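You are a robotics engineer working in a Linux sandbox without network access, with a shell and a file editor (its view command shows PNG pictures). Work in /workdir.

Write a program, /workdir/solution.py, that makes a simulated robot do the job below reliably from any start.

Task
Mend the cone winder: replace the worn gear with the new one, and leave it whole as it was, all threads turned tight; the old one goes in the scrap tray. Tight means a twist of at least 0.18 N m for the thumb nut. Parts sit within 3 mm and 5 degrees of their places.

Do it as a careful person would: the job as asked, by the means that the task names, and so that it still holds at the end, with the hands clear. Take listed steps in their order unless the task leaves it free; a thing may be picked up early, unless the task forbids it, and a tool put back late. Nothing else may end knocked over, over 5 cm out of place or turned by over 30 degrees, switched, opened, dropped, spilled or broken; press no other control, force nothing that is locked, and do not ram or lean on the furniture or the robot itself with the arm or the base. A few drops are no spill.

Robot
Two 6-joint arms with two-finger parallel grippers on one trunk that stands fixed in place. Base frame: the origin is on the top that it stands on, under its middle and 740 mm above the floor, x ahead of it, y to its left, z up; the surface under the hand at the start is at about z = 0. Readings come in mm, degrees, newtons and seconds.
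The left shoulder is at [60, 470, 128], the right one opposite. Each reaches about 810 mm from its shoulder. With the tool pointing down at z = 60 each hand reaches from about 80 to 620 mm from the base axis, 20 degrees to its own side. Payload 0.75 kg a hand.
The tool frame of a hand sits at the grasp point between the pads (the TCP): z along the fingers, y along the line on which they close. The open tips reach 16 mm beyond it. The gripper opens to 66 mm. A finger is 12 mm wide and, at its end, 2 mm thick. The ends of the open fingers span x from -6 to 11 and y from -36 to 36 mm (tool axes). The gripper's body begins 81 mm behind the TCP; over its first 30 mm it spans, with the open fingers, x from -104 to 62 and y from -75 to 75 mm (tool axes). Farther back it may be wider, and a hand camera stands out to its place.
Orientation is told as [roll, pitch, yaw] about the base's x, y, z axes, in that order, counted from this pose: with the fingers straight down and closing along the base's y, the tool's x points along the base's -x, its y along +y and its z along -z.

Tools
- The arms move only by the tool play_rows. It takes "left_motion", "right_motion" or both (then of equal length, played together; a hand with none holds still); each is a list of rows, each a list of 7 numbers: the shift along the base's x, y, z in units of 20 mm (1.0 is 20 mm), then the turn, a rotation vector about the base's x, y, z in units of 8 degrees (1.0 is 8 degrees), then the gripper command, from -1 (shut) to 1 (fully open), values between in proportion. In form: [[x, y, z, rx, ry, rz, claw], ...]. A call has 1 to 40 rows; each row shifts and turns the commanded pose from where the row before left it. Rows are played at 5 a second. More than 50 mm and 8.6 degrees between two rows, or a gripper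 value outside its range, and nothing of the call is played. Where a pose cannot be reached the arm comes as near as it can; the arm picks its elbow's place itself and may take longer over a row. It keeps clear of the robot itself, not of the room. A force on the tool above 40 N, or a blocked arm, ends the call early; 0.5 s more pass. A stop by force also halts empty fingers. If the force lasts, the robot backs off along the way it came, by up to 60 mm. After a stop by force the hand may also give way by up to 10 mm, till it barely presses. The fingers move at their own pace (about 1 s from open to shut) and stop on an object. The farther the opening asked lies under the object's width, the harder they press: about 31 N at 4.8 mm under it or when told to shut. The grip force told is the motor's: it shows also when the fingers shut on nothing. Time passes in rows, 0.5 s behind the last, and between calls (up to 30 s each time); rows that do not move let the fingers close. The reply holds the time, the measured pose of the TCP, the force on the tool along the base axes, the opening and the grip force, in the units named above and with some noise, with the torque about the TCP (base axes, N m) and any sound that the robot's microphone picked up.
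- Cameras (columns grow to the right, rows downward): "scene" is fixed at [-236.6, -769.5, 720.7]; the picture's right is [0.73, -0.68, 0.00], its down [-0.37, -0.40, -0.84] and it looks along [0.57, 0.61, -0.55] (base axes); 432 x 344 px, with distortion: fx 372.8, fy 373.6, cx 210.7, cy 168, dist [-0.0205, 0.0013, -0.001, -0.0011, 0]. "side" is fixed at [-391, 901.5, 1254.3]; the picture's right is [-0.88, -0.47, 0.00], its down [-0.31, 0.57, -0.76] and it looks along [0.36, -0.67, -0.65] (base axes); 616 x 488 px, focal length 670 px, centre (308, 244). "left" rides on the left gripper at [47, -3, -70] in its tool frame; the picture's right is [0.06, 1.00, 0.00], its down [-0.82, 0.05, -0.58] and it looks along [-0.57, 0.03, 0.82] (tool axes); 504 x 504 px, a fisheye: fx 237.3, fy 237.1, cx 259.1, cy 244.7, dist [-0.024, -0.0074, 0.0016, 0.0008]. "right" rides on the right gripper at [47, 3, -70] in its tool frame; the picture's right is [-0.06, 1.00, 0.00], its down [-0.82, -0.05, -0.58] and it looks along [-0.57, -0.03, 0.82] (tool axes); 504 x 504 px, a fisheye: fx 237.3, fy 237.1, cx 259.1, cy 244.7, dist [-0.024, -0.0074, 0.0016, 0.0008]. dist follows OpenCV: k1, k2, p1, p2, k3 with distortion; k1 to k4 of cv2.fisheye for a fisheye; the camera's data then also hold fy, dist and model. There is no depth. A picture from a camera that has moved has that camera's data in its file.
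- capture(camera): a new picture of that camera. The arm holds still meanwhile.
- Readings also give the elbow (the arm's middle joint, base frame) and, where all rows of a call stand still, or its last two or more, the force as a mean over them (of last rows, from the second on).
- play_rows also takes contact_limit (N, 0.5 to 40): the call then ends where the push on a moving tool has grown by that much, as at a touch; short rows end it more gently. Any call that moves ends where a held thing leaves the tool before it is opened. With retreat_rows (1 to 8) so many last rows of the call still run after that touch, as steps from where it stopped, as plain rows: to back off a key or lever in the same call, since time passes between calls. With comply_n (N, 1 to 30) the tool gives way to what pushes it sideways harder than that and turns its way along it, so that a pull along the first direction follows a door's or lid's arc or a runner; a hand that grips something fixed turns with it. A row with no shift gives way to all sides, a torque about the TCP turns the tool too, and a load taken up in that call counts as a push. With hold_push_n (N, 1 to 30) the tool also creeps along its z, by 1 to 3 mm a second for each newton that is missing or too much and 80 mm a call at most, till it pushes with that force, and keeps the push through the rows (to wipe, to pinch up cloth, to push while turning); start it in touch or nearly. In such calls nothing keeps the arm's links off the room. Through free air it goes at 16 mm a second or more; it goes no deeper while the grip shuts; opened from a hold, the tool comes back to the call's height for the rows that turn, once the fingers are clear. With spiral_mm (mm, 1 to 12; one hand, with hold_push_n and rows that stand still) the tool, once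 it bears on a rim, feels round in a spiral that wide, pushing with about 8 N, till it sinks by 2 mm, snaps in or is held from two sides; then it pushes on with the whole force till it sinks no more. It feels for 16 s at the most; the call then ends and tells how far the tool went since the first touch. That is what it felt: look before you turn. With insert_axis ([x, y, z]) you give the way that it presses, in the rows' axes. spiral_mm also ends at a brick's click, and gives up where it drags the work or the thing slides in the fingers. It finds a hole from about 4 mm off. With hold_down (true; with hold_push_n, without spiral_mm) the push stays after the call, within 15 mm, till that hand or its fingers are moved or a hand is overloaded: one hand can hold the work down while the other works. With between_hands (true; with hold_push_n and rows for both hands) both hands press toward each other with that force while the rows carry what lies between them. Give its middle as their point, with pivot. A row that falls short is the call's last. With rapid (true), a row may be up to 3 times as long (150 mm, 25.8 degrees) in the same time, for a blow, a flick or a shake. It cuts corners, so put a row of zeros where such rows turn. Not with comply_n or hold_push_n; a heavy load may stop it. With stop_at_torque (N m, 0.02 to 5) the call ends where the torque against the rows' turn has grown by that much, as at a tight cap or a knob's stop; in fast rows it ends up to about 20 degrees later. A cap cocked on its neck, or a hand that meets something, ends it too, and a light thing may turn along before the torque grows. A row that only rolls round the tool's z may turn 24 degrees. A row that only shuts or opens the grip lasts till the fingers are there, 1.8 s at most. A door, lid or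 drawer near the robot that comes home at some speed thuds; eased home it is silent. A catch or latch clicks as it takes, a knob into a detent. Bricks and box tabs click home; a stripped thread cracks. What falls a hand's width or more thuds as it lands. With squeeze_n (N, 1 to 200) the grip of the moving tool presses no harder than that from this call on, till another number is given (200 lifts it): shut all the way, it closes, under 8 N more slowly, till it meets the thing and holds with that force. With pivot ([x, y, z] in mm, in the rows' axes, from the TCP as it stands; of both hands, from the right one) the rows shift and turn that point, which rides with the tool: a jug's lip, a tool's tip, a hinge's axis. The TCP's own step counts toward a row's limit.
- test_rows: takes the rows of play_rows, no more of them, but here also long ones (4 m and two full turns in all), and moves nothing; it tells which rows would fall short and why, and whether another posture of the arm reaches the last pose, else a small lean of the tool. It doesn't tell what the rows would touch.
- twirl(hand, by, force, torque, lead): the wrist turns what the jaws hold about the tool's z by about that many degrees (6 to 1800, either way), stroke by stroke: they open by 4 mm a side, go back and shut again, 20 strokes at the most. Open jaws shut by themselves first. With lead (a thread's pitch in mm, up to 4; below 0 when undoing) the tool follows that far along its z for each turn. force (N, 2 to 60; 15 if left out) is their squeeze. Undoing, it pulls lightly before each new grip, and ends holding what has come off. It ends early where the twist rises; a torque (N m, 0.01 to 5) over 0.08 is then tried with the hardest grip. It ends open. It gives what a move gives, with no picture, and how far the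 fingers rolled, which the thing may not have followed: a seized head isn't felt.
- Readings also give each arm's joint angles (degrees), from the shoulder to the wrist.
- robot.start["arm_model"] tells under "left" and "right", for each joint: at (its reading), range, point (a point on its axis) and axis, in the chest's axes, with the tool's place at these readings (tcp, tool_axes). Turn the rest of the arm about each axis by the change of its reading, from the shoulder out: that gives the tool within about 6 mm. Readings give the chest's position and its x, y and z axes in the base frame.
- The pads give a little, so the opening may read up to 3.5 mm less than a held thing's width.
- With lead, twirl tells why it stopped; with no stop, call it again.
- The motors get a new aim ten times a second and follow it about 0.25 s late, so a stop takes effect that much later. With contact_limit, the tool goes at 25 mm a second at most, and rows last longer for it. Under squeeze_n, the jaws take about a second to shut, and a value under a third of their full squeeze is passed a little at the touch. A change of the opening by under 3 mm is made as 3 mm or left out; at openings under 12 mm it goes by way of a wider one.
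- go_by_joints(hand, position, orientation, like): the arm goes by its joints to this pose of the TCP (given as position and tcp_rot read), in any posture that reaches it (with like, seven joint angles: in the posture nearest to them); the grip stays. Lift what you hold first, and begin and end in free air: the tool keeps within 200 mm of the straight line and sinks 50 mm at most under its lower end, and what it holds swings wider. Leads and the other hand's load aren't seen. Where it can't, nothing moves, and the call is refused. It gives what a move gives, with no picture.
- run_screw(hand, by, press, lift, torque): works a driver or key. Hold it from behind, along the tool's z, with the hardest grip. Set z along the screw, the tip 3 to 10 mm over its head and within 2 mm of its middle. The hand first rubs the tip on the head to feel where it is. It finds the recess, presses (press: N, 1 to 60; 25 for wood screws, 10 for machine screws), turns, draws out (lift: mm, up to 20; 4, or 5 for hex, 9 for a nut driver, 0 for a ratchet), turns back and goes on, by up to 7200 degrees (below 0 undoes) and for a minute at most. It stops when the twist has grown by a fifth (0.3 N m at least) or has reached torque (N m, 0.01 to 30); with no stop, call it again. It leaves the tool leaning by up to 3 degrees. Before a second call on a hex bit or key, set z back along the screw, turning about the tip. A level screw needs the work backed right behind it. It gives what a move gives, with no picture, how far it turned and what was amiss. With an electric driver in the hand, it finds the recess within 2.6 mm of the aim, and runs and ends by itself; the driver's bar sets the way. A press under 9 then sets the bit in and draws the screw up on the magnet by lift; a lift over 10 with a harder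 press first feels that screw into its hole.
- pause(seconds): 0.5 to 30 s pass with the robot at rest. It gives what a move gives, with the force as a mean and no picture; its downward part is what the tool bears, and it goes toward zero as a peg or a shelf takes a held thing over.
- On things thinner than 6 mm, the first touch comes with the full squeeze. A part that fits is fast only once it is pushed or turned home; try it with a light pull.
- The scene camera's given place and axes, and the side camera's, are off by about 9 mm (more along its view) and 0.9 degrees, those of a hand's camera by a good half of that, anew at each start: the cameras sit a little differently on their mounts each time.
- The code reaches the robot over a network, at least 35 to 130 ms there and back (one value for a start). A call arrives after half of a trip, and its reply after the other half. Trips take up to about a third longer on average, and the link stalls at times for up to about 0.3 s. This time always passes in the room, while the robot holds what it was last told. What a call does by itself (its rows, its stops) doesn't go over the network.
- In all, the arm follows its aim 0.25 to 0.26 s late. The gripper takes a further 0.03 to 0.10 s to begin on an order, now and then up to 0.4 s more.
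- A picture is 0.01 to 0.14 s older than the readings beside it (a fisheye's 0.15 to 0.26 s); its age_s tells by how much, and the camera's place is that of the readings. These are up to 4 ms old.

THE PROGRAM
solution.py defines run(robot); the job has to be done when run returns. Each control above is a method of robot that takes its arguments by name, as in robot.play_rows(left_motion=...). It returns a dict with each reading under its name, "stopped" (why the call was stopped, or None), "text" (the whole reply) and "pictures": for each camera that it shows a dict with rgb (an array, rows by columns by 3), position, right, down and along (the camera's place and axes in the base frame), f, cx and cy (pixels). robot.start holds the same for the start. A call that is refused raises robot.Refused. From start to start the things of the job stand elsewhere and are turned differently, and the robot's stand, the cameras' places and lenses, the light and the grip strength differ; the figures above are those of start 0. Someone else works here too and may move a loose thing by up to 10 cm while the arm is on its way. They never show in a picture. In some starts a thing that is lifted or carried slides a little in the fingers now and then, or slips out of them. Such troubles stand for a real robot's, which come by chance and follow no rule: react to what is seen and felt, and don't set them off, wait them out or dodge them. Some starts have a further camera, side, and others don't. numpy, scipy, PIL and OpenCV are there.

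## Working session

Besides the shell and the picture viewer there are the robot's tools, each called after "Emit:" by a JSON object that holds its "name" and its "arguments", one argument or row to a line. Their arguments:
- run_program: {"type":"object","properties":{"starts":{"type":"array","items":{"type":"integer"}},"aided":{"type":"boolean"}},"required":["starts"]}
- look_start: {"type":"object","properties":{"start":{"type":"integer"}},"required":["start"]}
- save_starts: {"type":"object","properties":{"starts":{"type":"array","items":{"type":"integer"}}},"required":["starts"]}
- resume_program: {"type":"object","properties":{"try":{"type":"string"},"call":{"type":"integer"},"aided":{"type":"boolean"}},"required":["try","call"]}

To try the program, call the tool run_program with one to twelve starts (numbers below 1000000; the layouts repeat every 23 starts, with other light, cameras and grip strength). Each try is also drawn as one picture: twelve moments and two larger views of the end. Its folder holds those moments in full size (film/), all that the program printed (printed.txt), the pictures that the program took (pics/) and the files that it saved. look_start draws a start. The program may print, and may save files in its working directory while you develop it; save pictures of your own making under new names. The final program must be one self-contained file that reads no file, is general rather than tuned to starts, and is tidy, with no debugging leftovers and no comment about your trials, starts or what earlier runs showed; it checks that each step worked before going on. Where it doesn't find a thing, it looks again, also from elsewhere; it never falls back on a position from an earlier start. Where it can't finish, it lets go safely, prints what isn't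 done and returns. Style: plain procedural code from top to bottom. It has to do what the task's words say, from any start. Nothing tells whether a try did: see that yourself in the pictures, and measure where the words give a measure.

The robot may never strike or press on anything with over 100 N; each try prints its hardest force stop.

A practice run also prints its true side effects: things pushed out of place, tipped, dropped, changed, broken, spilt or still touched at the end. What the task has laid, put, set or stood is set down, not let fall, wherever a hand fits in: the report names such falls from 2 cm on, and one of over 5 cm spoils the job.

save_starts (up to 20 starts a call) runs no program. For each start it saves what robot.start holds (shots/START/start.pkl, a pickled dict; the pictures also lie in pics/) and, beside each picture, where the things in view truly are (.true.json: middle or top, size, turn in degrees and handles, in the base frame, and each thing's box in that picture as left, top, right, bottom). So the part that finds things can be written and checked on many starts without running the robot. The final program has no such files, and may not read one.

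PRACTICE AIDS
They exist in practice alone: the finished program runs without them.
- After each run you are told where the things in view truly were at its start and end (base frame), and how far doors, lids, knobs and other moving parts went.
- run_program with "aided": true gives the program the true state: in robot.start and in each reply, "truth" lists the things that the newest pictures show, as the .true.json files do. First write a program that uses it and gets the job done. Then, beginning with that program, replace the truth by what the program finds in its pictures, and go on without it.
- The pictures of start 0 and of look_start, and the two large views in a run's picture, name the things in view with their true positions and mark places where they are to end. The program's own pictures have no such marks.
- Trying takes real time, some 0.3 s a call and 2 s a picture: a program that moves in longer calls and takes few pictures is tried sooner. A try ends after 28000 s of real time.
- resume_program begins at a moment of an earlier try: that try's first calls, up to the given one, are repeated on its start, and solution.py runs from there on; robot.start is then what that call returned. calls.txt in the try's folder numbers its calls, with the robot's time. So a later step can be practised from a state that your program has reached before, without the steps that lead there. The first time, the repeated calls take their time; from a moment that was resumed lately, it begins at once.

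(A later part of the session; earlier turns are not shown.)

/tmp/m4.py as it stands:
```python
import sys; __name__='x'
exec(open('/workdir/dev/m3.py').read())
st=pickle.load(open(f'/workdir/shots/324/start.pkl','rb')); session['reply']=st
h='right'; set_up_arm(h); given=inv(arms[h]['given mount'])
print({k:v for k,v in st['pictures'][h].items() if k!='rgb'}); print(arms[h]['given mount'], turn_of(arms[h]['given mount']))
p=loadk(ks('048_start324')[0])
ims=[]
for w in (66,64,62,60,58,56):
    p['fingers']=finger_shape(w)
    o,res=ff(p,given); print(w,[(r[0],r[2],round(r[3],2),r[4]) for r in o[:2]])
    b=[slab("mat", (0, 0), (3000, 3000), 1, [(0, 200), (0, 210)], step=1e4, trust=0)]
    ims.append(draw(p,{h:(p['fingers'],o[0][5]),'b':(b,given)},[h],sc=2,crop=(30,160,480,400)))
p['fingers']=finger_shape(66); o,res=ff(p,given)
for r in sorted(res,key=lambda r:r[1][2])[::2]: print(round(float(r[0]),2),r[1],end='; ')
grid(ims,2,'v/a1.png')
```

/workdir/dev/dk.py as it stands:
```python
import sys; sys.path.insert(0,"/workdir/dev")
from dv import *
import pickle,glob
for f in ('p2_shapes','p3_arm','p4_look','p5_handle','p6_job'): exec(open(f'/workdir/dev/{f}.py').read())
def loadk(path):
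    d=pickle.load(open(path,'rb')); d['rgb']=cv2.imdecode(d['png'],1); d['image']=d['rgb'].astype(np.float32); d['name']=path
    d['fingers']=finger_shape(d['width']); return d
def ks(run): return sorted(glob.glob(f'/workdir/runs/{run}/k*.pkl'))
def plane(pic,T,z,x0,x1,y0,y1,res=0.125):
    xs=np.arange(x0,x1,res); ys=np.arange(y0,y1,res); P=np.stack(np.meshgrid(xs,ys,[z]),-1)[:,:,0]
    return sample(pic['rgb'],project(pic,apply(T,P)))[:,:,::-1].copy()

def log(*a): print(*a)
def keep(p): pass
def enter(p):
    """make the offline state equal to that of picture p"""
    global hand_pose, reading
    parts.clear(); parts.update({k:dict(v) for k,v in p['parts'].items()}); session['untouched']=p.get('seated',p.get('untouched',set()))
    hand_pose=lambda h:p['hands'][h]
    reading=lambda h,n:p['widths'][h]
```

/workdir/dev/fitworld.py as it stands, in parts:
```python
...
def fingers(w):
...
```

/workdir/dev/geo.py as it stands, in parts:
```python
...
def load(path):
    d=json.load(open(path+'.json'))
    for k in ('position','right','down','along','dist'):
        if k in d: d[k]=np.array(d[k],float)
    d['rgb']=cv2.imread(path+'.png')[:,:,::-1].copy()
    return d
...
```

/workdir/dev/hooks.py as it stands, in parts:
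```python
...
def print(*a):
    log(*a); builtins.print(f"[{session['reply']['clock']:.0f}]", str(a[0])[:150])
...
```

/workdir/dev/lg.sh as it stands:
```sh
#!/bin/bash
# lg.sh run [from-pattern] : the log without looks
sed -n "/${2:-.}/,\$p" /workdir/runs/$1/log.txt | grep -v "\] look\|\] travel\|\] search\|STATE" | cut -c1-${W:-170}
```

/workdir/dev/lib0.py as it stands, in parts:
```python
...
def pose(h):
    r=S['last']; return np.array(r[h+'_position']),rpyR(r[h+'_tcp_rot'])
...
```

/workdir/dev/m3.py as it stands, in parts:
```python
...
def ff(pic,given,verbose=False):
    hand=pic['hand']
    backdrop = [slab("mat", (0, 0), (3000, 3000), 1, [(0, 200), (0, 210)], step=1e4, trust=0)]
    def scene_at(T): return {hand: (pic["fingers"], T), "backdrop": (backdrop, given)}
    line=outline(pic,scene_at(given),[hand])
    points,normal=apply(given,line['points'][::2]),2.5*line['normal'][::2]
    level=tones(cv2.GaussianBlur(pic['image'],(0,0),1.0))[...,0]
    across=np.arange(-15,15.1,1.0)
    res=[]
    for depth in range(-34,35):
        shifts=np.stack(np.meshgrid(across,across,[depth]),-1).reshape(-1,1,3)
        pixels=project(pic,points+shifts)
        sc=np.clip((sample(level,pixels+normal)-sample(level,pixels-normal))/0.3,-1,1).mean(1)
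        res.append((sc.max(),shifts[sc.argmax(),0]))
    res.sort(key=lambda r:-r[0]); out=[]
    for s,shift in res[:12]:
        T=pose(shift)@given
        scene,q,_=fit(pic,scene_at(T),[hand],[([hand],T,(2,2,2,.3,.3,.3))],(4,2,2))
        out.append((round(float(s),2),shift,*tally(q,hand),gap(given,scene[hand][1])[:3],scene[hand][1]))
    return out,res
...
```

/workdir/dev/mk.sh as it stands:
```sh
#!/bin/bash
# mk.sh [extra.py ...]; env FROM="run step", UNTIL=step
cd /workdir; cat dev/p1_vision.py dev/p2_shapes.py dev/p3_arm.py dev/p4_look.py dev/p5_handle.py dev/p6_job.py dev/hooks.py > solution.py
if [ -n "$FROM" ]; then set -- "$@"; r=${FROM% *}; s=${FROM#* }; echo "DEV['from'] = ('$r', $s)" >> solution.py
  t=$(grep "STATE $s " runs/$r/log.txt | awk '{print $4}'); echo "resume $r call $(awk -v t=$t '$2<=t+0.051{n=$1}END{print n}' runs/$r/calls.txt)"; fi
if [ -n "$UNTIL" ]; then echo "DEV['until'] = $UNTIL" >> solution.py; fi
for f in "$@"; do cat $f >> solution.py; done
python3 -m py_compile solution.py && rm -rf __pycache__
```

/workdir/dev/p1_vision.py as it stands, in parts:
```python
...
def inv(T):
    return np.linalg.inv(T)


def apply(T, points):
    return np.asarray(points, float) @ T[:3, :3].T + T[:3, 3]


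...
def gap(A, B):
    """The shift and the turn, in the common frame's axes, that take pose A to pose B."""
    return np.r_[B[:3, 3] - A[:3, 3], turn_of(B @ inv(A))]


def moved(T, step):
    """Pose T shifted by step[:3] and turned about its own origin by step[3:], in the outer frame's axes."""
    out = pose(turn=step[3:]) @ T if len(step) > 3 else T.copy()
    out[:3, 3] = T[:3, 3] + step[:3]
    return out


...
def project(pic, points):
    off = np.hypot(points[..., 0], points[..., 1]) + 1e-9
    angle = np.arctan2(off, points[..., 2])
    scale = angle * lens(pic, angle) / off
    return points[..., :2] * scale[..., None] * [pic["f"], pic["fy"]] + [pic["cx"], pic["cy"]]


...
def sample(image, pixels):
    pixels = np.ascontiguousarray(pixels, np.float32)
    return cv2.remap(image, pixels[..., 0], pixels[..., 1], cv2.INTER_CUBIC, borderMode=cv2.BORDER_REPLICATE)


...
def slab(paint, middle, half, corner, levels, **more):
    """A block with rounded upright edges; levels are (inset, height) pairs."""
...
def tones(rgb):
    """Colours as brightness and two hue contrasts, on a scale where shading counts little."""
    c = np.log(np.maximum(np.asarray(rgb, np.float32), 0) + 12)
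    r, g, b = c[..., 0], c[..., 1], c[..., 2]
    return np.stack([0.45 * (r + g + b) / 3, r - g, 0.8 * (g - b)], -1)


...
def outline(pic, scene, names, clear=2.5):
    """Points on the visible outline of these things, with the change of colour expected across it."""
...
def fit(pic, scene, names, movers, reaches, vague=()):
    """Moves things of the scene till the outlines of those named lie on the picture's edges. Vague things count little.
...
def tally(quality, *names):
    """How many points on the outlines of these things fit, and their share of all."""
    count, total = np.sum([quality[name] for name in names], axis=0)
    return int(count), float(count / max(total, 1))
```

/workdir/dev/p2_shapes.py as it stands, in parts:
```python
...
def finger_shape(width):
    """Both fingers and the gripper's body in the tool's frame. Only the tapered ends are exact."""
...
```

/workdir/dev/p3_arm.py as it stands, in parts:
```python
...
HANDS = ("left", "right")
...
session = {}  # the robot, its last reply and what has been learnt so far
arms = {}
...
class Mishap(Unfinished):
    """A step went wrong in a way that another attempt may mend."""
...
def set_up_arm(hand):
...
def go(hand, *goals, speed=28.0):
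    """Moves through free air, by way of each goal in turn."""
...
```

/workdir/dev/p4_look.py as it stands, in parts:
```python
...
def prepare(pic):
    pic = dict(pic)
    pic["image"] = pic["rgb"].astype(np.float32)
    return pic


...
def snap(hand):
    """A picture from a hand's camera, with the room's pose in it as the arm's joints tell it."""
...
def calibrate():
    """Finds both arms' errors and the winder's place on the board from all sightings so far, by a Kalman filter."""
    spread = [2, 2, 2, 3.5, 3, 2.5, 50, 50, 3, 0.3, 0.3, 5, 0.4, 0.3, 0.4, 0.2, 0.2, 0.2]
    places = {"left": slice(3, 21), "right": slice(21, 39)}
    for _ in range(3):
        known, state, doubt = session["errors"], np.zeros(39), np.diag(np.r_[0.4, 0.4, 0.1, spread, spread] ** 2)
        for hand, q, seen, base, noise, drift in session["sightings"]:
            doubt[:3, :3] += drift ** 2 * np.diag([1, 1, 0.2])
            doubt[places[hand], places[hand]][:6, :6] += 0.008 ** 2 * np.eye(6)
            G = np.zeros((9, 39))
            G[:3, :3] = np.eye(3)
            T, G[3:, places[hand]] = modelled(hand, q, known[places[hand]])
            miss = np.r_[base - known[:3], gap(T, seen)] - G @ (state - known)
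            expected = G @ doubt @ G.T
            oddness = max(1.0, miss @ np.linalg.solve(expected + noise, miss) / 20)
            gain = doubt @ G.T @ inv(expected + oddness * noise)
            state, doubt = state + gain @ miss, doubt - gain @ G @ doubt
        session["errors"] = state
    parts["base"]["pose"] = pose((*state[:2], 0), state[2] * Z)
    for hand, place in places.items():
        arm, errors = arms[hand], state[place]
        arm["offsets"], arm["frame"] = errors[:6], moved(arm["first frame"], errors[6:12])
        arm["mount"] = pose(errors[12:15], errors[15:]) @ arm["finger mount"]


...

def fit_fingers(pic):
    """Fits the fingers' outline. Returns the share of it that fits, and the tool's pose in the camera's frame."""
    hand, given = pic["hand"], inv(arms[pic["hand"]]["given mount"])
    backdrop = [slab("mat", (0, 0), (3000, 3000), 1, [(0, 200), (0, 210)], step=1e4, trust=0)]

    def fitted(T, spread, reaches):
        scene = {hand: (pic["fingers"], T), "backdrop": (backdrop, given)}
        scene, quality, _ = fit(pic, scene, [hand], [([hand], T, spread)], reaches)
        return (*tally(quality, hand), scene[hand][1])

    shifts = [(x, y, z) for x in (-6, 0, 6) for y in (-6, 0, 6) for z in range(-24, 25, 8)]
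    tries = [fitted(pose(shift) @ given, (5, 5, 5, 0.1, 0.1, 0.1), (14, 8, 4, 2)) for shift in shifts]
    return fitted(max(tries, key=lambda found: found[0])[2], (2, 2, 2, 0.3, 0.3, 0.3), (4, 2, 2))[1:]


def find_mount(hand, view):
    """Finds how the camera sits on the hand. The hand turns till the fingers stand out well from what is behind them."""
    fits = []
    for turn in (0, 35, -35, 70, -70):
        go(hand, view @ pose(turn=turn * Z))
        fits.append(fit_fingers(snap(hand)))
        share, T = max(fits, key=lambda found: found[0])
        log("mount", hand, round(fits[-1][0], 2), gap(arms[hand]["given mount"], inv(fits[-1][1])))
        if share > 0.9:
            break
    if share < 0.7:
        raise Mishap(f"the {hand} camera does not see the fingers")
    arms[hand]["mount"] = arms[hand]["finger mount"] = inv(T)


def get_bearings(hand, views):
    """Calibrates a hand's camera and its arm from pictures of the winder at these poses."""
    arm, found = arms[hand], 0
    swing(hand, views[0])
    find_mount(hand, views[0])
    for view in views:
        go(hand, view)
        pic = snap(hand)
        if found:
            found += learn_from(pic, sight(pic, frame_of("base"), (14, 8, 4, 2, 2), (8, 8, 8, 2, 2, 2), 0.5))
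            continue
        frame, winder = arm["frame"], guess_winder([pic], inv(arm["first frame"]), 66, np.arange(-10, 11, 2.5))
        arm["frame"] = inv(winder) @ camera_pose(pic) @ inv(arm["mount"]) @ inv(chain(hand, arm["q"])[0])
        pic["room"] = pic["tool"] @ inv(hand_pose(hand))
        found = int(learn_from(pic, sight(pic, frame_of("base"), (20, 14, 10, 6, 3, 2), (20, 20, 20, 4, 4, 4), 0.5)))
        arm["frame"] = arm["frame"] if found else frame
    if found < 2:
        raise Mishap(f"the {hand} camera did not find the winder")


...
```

View /workdir/v/a1.png

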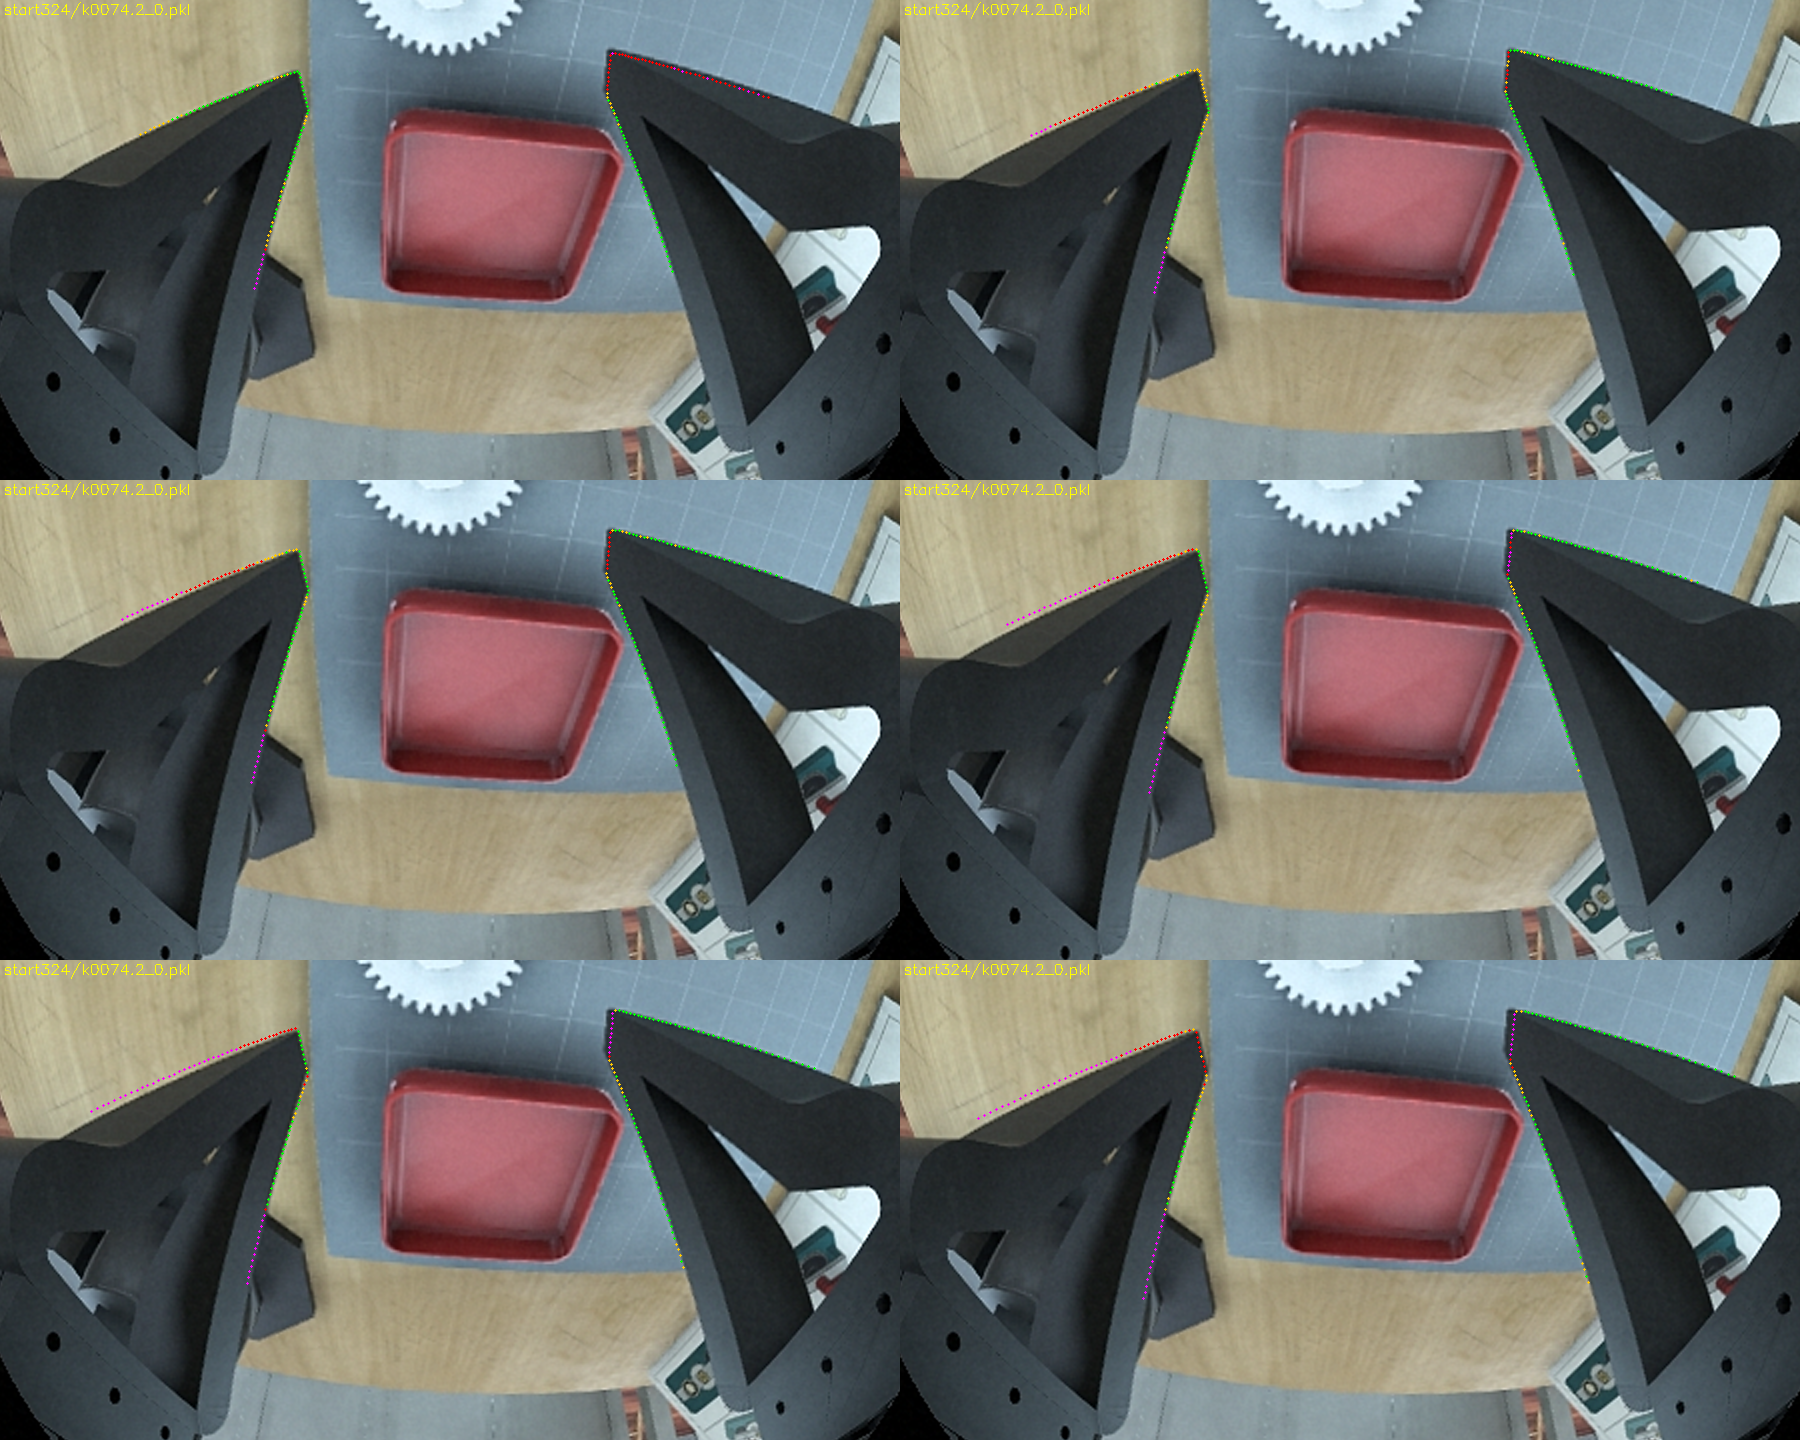

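```bash
cd /workdir; sed -i 's/scene,q,_=fit(pic,scene_at(T),\[hand\],\[(\[hand\],T,(2,2,2,.3,.3,.3))\],(4,2,2))/scene,q,_=fit(pic,scene_at(T),[hand],[([hand],T,(6,6,6,.3,.3,.3)),([hand],np.eye(4),(0,0,0,0,0,4))],(5,3,2,2))/; s/gap(given,scene\[hand\]\[1\])\[:3\]/gap(given,scene[hand][1])/; s/res\[:12\]/res[:6]/' dev/m3.py; python3 dev/m3.py 324 110 112 0 1 2 3 4 5 6 7 8 9 200 201 202 203 204 205 206 207 208 209 210 211 212 213 214 215 216 217 | cut -c1-140;  python3 /tmp/m4.py | grep "^6[64]"
```

```text
324 left 0.95 [-2.  6.  5.] 187 0.99 | best 187 0.99 [-1.49  5.45  7.08 -0.   -0.02 -0.07] 0.0 | rival 0.81 1.0
324 right 0.78 [ 2. -2. -8.] 161 0.84 | best 172 0.92 [-1.05 -5.95  3.04  0.07 -0.05 -0.9 ] 11.53 | rival 0.75 0.9
110 left 0.97 [ -3.  -2. -13.] 194 1.0 | best 194 1.0 [ -2.62  -2.93 -11.17  -0.15  -0.03   0.32] 0.0 | rival 0.74 1.0
110 right 0.96 [-2. -4.  4.] 183 0.99 | best 183 0.99 [-1.99 -4.54  5.25  0.    0.07  0.25] 0.0 | rival 0.8 1.0
112 left 0.93 [-1. -1. 16.] 183 0.99 | best 183 0.99 [-1.13 -1.15 16.14  0.11 -0.03 -0.15] 0.0 | rival 0.79 1.1
112 right 0.73 [ 1.  2. -7.] 134 0.69 | best 135 0.7 [ 0.87  2.06 -8.03  0.12 -0.02 -0.37] 0.14 | rival 0.55 0.9
0 left 0.97 [-3.  3.  7.] 184 0.99 | best 184 0.99 [-2.83  2.46  8.63  0.03 -0.07 -0.18] 0.0 | rival 0.8 0.8
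0 right 0.96 [3. 1. 6.] 186 1.0 | best 186 1.0 [ 3.18  0.55  7.44 -0.02  0.06 -0.55] 0.0 | rival 0.74 1.1
1 left 0.99 [-6.  5.  3.] 189 1.0 | best 189 1.0 [-6.11  4.99  3.35  0.04 -0.08 -0.68] 0.0 | rival 0.81 1.1
1 right 0.93 [-3. -1. -4.] 191 1.0 | best 191 1.0 [-2.9  -1.37 -3.73 -0.11  0.09 -0.  ] 0.0 | rival 0.71 1.1
2 left 0.95 [-1.  5. -7.] 193 0.99 | best 193 0.99 [-0.97  4.58 -7.01  0.01 -0.01  0.41] 0.0 | rival 0.67 1.1
2 right 0.81 [ 1.  4. -6.] 179 0.93 | best 179 0.93 [ 1.4   3.41 -5.24  0.02  0.03  0.11] 0.0 | rival 0.68 1.0
3 left 0.99 [-4.  1.  3.] 188 1.0 | best 188 1.0 [-3.7   1.    3.42 -0.04 -0.01 -0.29] 0.0 | rival 0.82 1.0
3 right 0.93 [ 2. -1. -2.] 190 1.0 | best 191 1.0 [ 1.66 -0.96 -2.3  -0.09 -0.02  0.09] 0.01 | rival 0.68 1.1
4 left 0.96 [  1.   3. -12.] 195 0.99 | best 195 0.99 [  1.45   2.48 -11.34   0.08  -0.1    0.05] 0.0 | rival 0.66 1.2
4 right 0.94 [ 2. -2. -4.] 190 1.0 | best 190 1.0 [ 2.44 -2.43 -2.38 -0.16 -0.01  0.03] 0.0 | rival 0.7 1.0
5 left 0.97 [1. 2. 5.] 187 0.99 | best 187 0.99 [ 0.63  2.42  4.62 -0.12 -0.06 -0.28] 0.0 | rival 0.79 1.0
5 right 0.92 [2. 2. 4.] 186 0.98 | best 186 0.98 [1.79 1.82 4.13 0.02 0.07 0.27] 0.0 | rival 0.66 1.1
6 left 0.96 [ 0.  1. -5.] 190 0.99 | best 190 0.99 [ 0.51  0.74 -4.4   0.08  0.01  0.23] 0.0 | rival 0.68 1.1
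6 right 0.92 [-3.  2. -1.] 179 0.95 | best 179 0.95 [-2.6   1.6   0.12  0.04  0.03 -0.14] 0.0 | rival 0.69 1.0
7 left 0.96 [-3.  4.  6.] 187 0.99 | best 187 0.99 [-3.33  3.88  5.87 -0.09 -0.04  0.54] 0.0 | rival 0.78 1.0
7 right 0.82 [ 1.  0. -6.] 179 0.94 | best 179 0.94 [ 1.33 -0.7  -5.01 -0.03  0.07  0.06] 0.0 | rival 0.69 1.0
8 left 0.92 [ 0. -2.  6.] 184 1.0 | best 184 1.0 [ 0.33 -2.88  8.27  0.04 -0.02 -0.1 ] 0.0 | rival 0.79 0.8
8 right 0.76 [ 0.  2. -9.] 160 0.82 | best 160 0.82 [-0.14  1.74 -8.86  0.12  0.   -0.31] 0.0 | rival 0.64 0.8
9 left 0.98 [-5.  4.  1.] 189 1.0 | best 189 1.0 [-4.91  3.31  3.28  0.07 -0.06  0.09] 0.0 | rival 0.91 0.7
9 right 0.95 [-7.  3. -1.] 178 0.94 | best 178 0.94 [-7.05  2.6  -0.19  0.12 -0.03  0.16] 0.0 | rival 0.72 0.8
200 left 1.0 [-2. -1. 21.] 183 1.0 | best 184 1.0 [-2.13 -1.36 21.96 -0.06  0.01  0.03] 0.02 | rival 0.87 0.8
200 right 0.81 [-5.  3. -5.] 169 0.88 | best 169 0.88 [-4.85  3.01 -4.93 -0.14  0.03  0.3 ] 0.0 | rival 0.68 1.3
201 left 0.94 [ -2.   1. -18.] 198 1.0 | best 198 1.0 [ -2.31   0.68 -18.47  -0.15  -0.14  -0.09] 0.0 | rival 0.67 1.2
201 right 0.85 [-6. -1. -1.] 160 0.85 | best 160 0.85 [-5.87 -0.89 -1.63 -0.01  0.03  0.01] 0.0 | rival 0.77 1.1
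202 left 0.92 [-1.  1. -5.] 187 0.98 | best 187 0.98 [-0.17  0.45 -3.47 -0.02 -0.08  0.85] 0.0 | rival 0.76 1.0
202 right 0.92 [-4.  2.  7.] 171 0.92 | best 171 0.92 [-3.96  1.7   8.25  0.04  0.01 -0.02] 0.0 | rival 0.78 1.0
203 left 0.95 [-2.  3.  0.] 189 1.0 | best 189 1.0 [-1.6   2.6   1.23 -0.06 -0.05 -0.31] 0.0 | rival 0.81 1.1
203 right 0.8 [-4. -3. -6.] 151 0.79 | best 152 0.8 [-3.64 -3.27 -5.4  -0.   -0.06  0.3 ] 0.05 | rival 0.58 1.1
204 left 0.96 [-1. -1.  0.] 187 0.99 | best 187 0.99 [-1.14 -0.39 -0.93  0.02 -0.02 -0.28] 0.0 | rival 0.82 1.2
204 right 0.84 [0. 4. 1.] 183 0.96 | best 183 0.96 [-0.08  3.64  1.94 -0.09  0.03 -0.14] 0.0 | rival 0.75 1.2
205 left 0.97 [ 0. -2. -2.] 190 1.0 | best 190 1.0 [-0.29 -2.29 -2.43  0.15  0.03 -0.12] 0.0 | rival 0.75 1.3
205 right 0.91 [4. 3. 6.] 186 0.99 | best 186 0.99 [ 3.45  2.63  5.84 -0.08  0.05 -0.44] 0.0 | rival 0.85 1.2
206 left 0.89 [-3.  2. -9.] 188 0.97 | best 188 0.97 [-2.65  2.27 -9.06  0.12 -0.08 -0.18] 0.0 | rival 0.69 1.1
206 right 0.82 [-3. -2. -3.] 179 0.95 | best 179 0.95 [-3.23 -2.43 -2.91 -0.01 -0.04 -0.01] 0.0 | rival 0.6 1.2
207 left 0.93 [ 1.  2. -1.] 189 0.99 | best 189 0.99 [ 0.82  1.52 -0.46  0.11 -0.01 -0.03] 0.0 | rival 0.73 1.2
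207 right 0.73 [0. 4. 1.] 150 0.79 | best 151 0.79 [ 0.41  3.84  0.4  -0.01 -0.08  1.28] 0.06 | rival 0.66 1.1
208 left 0.97 [-1.  2.  6.] 186 1.0 | best 186 1.0 [-0.41  1.42  7.6   0.07  0.03  0.17] 0.0 | rival 0.8 1.1
208 right 0.75 [ 1. -2.  5.] 148 0.79 | best 160 0.83 [ 3.89  0.68 -5.46 -0.02 -0.07  1.1 ] 11.05 | rival 0.71 1.1
209 left 0.96 [-6.  4. 11.] 186 1.0 | best 186 1.0 [-5.88  4.04 11.26 -0.08 -0.06 -0.1 ] 0.0 | rival 0.72 1.1
209 right 0.71 [-2.  6.  1.] 131 0.69 | best 134 0.7 [-2.49  5.69  2.21 -0.01  0.03 -0.33] 0.23 | rival 0.6 1.1
210 left 0.97 [-1.  4. -4.] 193 1.0 | best 193 1.0 [-0.6   4.05 -3.62  0.06 -0.   -0.22] 0.0 | rival 0.71 1.1
210 right 0.91 [ 0. -3. -4.] 190 1.0 | best 190 1.0 [ 0.66 -3.43 -3.25 -0.07  0.01  0.53] 0.0 | rival 0.68 1.1
211 left 0.98 [0. 0. 2.] 187 0.99 | best 187 0.99 [-0.35 -0.14  2.11 -0.1  -0.05  0.08] 0.0 | rival 0.74 1.1
211 right 0.89 [1. 8. 7.] 177 0.93 | best 183 0.98 [-1.49  4.95 17.89 -0.01  0.04 -1.18] 10.12 | rival 0.85 1.1
212 left 0.99 [-6. -3.  1.] 188 1.0 | best 188 1.0 [-6.09 -2.77  1.39 -0.01 -0.12 -0.21] 0.0 | rival 0.79 1.0
212 right 0.87 [ 3. -3. -8.] 185 0.96 | best 185 0.96 [ 3.19 -3.66 -6.44  0.04 -0.01 -0.08] 0.0 | rival 0.75 1.0
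213 left 0.91 [ 1. -4. -1.] 187 0.99 | best 187 0.99 [ 0.77 -4.57 -0.29  0.07 -0.11  0.39] 0.0 | rival 0.68 0.8
213 right 0.93 [-1. -1. -3.] 190 1.0 | best 190 1.0 [-0.7  -1.71 -1.89  0.06  0.   -0.13] 0.0 | rival 0.66 0.9
214 left 0.98 [ 1. -6.  0.] 186 0.99 | best 186 0.99 [ 1.45 -6.23  0.97  0.01 -0.07 -0.34] 0.0 | rival 0.78 1.2
214 right 0.86 [ 3.  5. -6.] 178 0.92 | best 178 0.92 [ 2.86  4.88 -6.01  0.03  0.01 -0.22] 0.0 | rival 0.66 1.2
215 left 0.82 [ 0. -4. -3.] 178 0.95 | best 178 0.95 [ 0.17 -4.62 -1.68  0.03 -0.04 -0.52] 0.0 | rival 0.6 1.2
215 right 0.93 [-1. -7.  6.] 184 0.99 | best 184 0.99 [-0.99 -7.02  6.74 -0.11  0.06 -0.17] 0.0 | rival 0.68 1.3
216 left 1.0 [-4.  2.  2.] 188 1.0 | best 188 1.0 [-3.83  1.94  3.21 -0.02 -0.07 -0.15] 0.0 | rival 0.82 1.2
216 right 0.99 [-3.  4.  2.] 189 1.0 | best 189 1.0 [-3.56  3.52  2.24  0.04 -0.04 -0.33] 0.0 | rival 0.73 1.2
217 left 0.96 [-1.  2. 14.] 179 0.97 | best 179 0.97 [-1.28  2.29 13.31 -0.01 -0.06 -0.28] 0.0 | rival 0.82 1.2
217 right 0.82 [ 3. -4.  2.] 184 0.99 | best 184 0.99 [ 3.04 -4.54  3.53  0.13  0.01 -0.46] 0.0 | rival 0.64 1.1
[-1.07  0.46  0.72  0.   -0.02 -0.04] [2.61 3.2  7.14 0.08 0.05 0.4 ] [ 7.05  7.02 21.96  0.16  0.14  1.28]
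66 [(0.91, 178, 0.96, array([-1.04, -5.93,  3.01,  0.1 , -0.04, -0.9 ])), (0.89, 178, 0.96, array([-1.04, -5.94,  3.02,  0.1 , -0.04, -0.9 ]))]
64 [(0.89, 179, 0.95, array([-0.97, -5.09, -0.29,  0.11, -0.04, -0.89])), (0.86, 179, 0.95, array([-0.97, -5.09, -0.3 ,  0.11, -0.04, -0.89]))]
```

```bash
cd /workdir; python3 - <<'E'
s=open('dev/p4_look.py').read()
a=s.index('def fit_fingers(pic):'); b=s.index('def get_bearings')
new='''def fit_fingers(pic):
    """Finds the dark fingers' outline wherever the camera may sit. Returns the share of it that fits, and the tool's
    pose in the camera's frame."""
    hand, given = pic["hand"], inv(arms[pic["hand"]]["given mount"])
    backdrop = ([slab("mat", (0, 0), (3000, 3000), 1, [(0, 200), (0, 210)], step=1e4, trust=0)], given)
    edge = outline(pic, {hand: (pic["fingers"], given), "backdrop": backdrop}, [hand])
    level, out = tones(cv2.GaussianBlur(pic["image"], (0, 0), 1.0))[..., 0], 2.5 * edge["normal"][::2]
    across, guesses, fits = np.stack(np.meshgrid(range(-15, 16), range(-15, 16), [0]), -1).reshape(-1, 1, 3), [], []
    for turn in (-1.6, -0.8, 0, 0.8, 1.6):
        for depth in range(-34, 35):
            T = pose(depth * Z, turn * Z) @ given
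            pixels = project(pic, apply(T, edge["points"][::2]) + across)
            scores = np.clip((sample(level, pixels + out) - sample(level, pixels - out)) / 0.3, -1, 1).mean(1)
            guesses.append((scores.max(), moved(T, across[scores.argmax(), 0])))
    for score, T in sorted(guesses, key=lambda guess: -guess[0])[:20]:
        movers = [([hand], T, (6, 6, 6, 0.3, 0.3, 0.3)), ([hand], np.eye(4), (0, 0, 0, 0, 0, 4))]
        scene, quality, _ = fit(pic, {hand: (pic["fingers"], T), "backdrop": backdrop}, [hand], movers, (5, 3, 2, 2))
        fits.append((score, tally(quality, hand)[1], scene[hand][1]))
    return max(fits, key=lambda found: found[0] + found[1])[1:]


def find_mount(hand, view):
    """Finds how the camera sits on the hand. Pictures from several turns of the hand are laid over each other, which
    blurs all but the fingers."""
    images = []
    for turn in (40, 0, -40, -80, 20, 70):
        go(hand, view @ pose(turn=turn * Z))
        pic = snap(hand)
        keep(pic)
        images.append(pic["image"])
        if len(images) >= 3:
            share, T = fit_fingers({**pic, "image": np.mean(images, axis=0)})
            log("mount", hand, round(share, 2), gap(inv(arms[hand]["given mount"]), T))
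            if share > 0.95:
                break
    if share < 0.75:
        raise Mishap(f"the {hand} camera does not see the fingers")
    arms[hand]["mount"] = arms[hand]["finger mount"] = inv(T)


'''
s=s[:a]+new+s[b:]
s=s.replace("0.4, 0.3, 0.4, 0.2, 0.2, 0.2]","0.4, 0.3, 0.4, 0.4, 0.4, 0.3]")
open('dev/p4_look.py','w').write(s)
E
cat > /tmp/m5.py <<'E'
exec(open('/workdir/dev/dk.py').read())
import time as _t
for n in sys.argv[1:]:
    st=pickle.load(open(f'/workdir/shots/{n}/start.pkl','rb')); session['reply']=st
    for h in HANDS:
        set_up_arm(h); pic=prepare(st['pictures'][h]); pic['fingers']=finger_shape(66); pic['hand']=h
        t1=_t.time(); s,T=fit_fingers(pic); g=gap(inv(arms[h]['given mount']),T)
        if s<0.95 or abs(g[5])>0.7: print(n,h,round(s,2),g,round(_t.time()-t1,1))
E
python3 /tmp/m5.py 324 112 202 207 208 209 211
W=200 dev/lg.sh 048_start327 "STEP 8" | grep -v "search\|travel" | head -50
```

```text
324 right 0.92 [-1.05 -5.95  3.04  0.07 -0.05 -0.91] 5.2
112 right 0.69 [ 0.91  1.99 -7.94  0.11 -0.02 -0.3 ] 5.3
202 left 0.98 [-0.17  0.45 -3.47 -0.02 -0.08  0.85] 5.8
202 right 0.92 [-3.96  1.7   8.25  0.04  0.01 -0.02] 5.9
207 right 0.79 [ 0.41  3.83  0.42 -0.01 -0.08  1.28] 5.2
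208 right 0.83 [ 3.89  0.68 -5.46 -0.02 -0.07  1.1 ] 5.1
209 right 0.79 [ 1.16  8.28 -8.16  0.01 -0.05  1.48] 5.1
211 right 0.98 [-1.49  4.95 17.89 -0.01  0.04 -1.18] 5.0
[411] STEP 8 scrap_worn_gear right
[425] trim 2 [0.37 0.14 0.71] [-0.43 -0.71 -0.41 -0.35]
[426] shut worn gear right [ 0.79 -1.72 59.35] [  0.77   0.15 -79.69] F [0.1, 1.2, 0.3] M [0.01, 0.0, 0.0] w 20.7 32.7 None []
[433] grip worn gear 147 0.71 [-0.71  0.2   0.05 -0.06 -0.09  5.5 ] 1
[439] confirm tray 109 0.97 [  14.75 -350.09   12.56] [ 0.18 -0.18 57.3 ] [-0.31  0.11  0.11  0.01  0.   -0.06]
[442] grip worn gear 138 0.63 [ 0.07  0.02 -0.13 -0.02 -0.02  0.08] 1
[442] confirm tray 72 0.73 [  15.39 -349.53   12.43] [ 0.18 -0.17 57.3 ] [ 0.64  0.56 -0.13 -0.02  0.01  0.15]
[450] down worn gear right [  16.53 -351.2    38.83] [  1.24   0.53 -80.24] F [-1.8, -1.5, 19.3] M [-0.18, 0.42, 0.04] w 20.7 33.3 None []
[453] confirm worn gear 19 0.09 [  16.38 -349.64   11.39] [ 0.34 -1.41 57.28] [-0.29  0.02 -0.49  0.8   0.45 -5.36]
[453] Mishap: the worn gear is not seen in the tray
[470] confirm worn gear 198 0.63 [   7.32 -351.41   15.96] [-0.49 -0.88 57.29] [-0.11  0.2  -0.03  0.66 -0.05  0.02]
[474] confirm worn gear 169 0.57 [   7.46 -352.11   15.22] [ 0.38  0.27 57.3 ] [ 0.13 -0.7  -0.74 -1.15  0.87 -0.14]
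[477] confirm worn gear 129 0.55 [   7.53 -352.23   15.13] [ 0.29  0.07 57.3 ] [ 0.07 -0.12 -0.1   0.2  -0.09  0.05]
[480] trim 1 [0.11 0.38 0.39] [-0.08 -0.53  0.1  -0.15]
[482] shut worn gear right [   7.35 -354.73   42.21] [ -0.01   0.11 -94.95] F [1.1, -0.1, 1.3] M [-0.11, 0.06, 0.03] w 20.4 32.7 None []
[483] grip worn gear 137 0.64 [ 0.64  0.22  0.03 -0.05  0.14 -0.1 ] 0
[489] confirm tray 33 0.3 [  15.   -349.82   12.43] [ 0.18 -0.17 57.3 ] [-0.39 -0.29 -0.   -0.    0.   -2.63]
[492] grip worn gear 131 0.6 [ 0.11  0.03 -0.14 -0.03  0.04 -0.09] 0
[492] confirm tray 96 0.97 [  24.54 -349.93   11.02] [-0.01 -0.1  57.3 ] [ 0.18  0.04  0.    0.09  0.   -0.07]
[498] down worn gear right [  24.52 -350.49   41.99] [  0.48   0.12 -80.07] F [-1.7, -0.3, 12.5] M [-0.13, 0.29, -0.05] w 20.4 32.7 None []
[502] confirm worn gear 152 0.56 [  23.84 -347.65   15.03] [ 0.23  0.21 57.3 ] [-0.42 -0.66 -0.1  -0.62  0.32  0.19]
[502] STEP 9 fit_loose new gear
[506] confirm new gear 306 1.0 [ -15.29 -210.06   11.78] [ 0.13 -0.27 57.3 ] [-0.19 -0.01 -0.1   0.03 -0.8   0.02]
[510] confirm new gear 248 0.86 [ -15.03 -210.38   10.81] [ 0.07  0.14 57.3 ] [ 0.26 -0.32 -0.97 -0.41 -0.06  0.04]
[512] confirm new gear 192 0.77 [ -15.   -210.24   10.94] [ 0.11  0.24 57.3 ] [ 0.03  0.14  0.12 -0.1   0.04 -0.05]
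[517] trim 2 [0.99 0.46 0.14] [ 0.51 -0.11  1.01  0.1 ]
[518] shut new gear right [ -15.11 -213.04   36.95] [ -0.68  -0.14 -80.1 ] F [1.4, 0.5, -0.1] M [-0.03, 0.06, 0.03] w 20.4 32.8 None []
[520] grip new gear 168 0.77 [ 0.06  0.16  0.03 -0.02  0.18  0.05] 1
[524] grip new gear 168 0.78 [ 0.06  0.   -0.04 -0.    0.05  0.04] 1
[529] trim 2 [1.86 0.11 1.07] [ 0.33  0.46 -6.99  0.01]
[529] grip new gear 180 0.85 [-0.   -0.01 -0.06  0.05 -0.11  0.04] 0
[538] trim 5 [0.47 0.04 0.32] [-0.31 -0.65 -3.56  0.08]
[538] over new gear [ 0.31  0.65 49.56  0.64  0.    0.  ]
[539] sunk new gear [-0.14  0.6  44.18  0.28  0.    0.  ] [0.1 0.  0.9]
[540] sunk new gear [ 0.02  0.24 43.19  0.3   0.    0.  ] [-0.6  0.7  0.6]
[546] in -0.4 right [ 0.59 -2.65 57.54] [ -0.5   -0.09 -80.03] F [0.4, 0.6, 10.6] M [-0.17, 0.02, -0.01] w 20.4 32.8 None []
[549] seated new gear 168 0.77 [0.06 0.07 0.39 0.18 0.   0.  ]
[549] STEP 10 fit_loose bridge
[552] grip bridge 272 1.0 [ 0.82 -0.43 -1.68 -0.06 -0.58 -1.03] 1
[562] grip bridge 234 0.88 [ 0.04 -0.   -0.07 -0.07  0.11  0.02] 1
[568] trim 3 [0.56 0.15 1.09] [-1.12  1.77 -9.81 -0.41]
[568] grip bridge 253 0.94 [ 0.    0.01 -0.02 -0.07 -0.    0.02] 1
[588] trim 13 [0.35 0.03 0.34] [-0.58  0.76 -3.6  -0.46]
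[588] over bridge [ 0.58 -0.76 24.6  -0.51 -0.19  0.46]
[590] sunk bridge [ 0.49 -0.01 14.31  0.5   0.18  0.46] [-0.8  2.7 -1.6]
[593] in -0.4 left [ 0.19 26.   74.35] [-0.91  0.04 89.71] F [-2.6, 1.9, 11.7] M [0.19, -0.09, 0.04] w 29.6 32.6 None []
[596] seated bridge 161 0.9 [ 0.2  -0.07  0.18 -0.2   0.19 -0.22]
[596] STEP 11 put_nut_on left
[601] confirm nut 93 0.88 [ 83.31 212.23  10.33] [ 0.34 -1.54 57.28] [-0.48  0.02 -0.84  1.1   0.13  0.  ]
[608] confirm nut 86 0.81 [ 84.03 212.72  10.38] [-0.45 -0.57 57.3 ] [ 0.72  0.5   0.05 -0.97 -0.8  -0.01]
```

```bash
cd /workdir; dev/mk.sh; tail -3 solution.py; python3 -c "
for s in (324,112,202,207,208,209,211,400,404,309,310,311,313,314,315,316,321,322,327,329): print(s,s%23,end='; ')"
```

```text
    finally: save_trace()
def mean_force(hand):
    play(hand, [row_of(hand, np.zeros(6))] * 3); return session["reply"].get(hand + "_mean force")
324 2; 112 20; 202 18; 207 0; 208 1; 209 2; 211 4; 400 9; 404 13; 309 10; 310 11; 311 12; 313 14; 314 15; 315 16; 316 17; 321 22; 322 0; 327 5; 329 7; 
```

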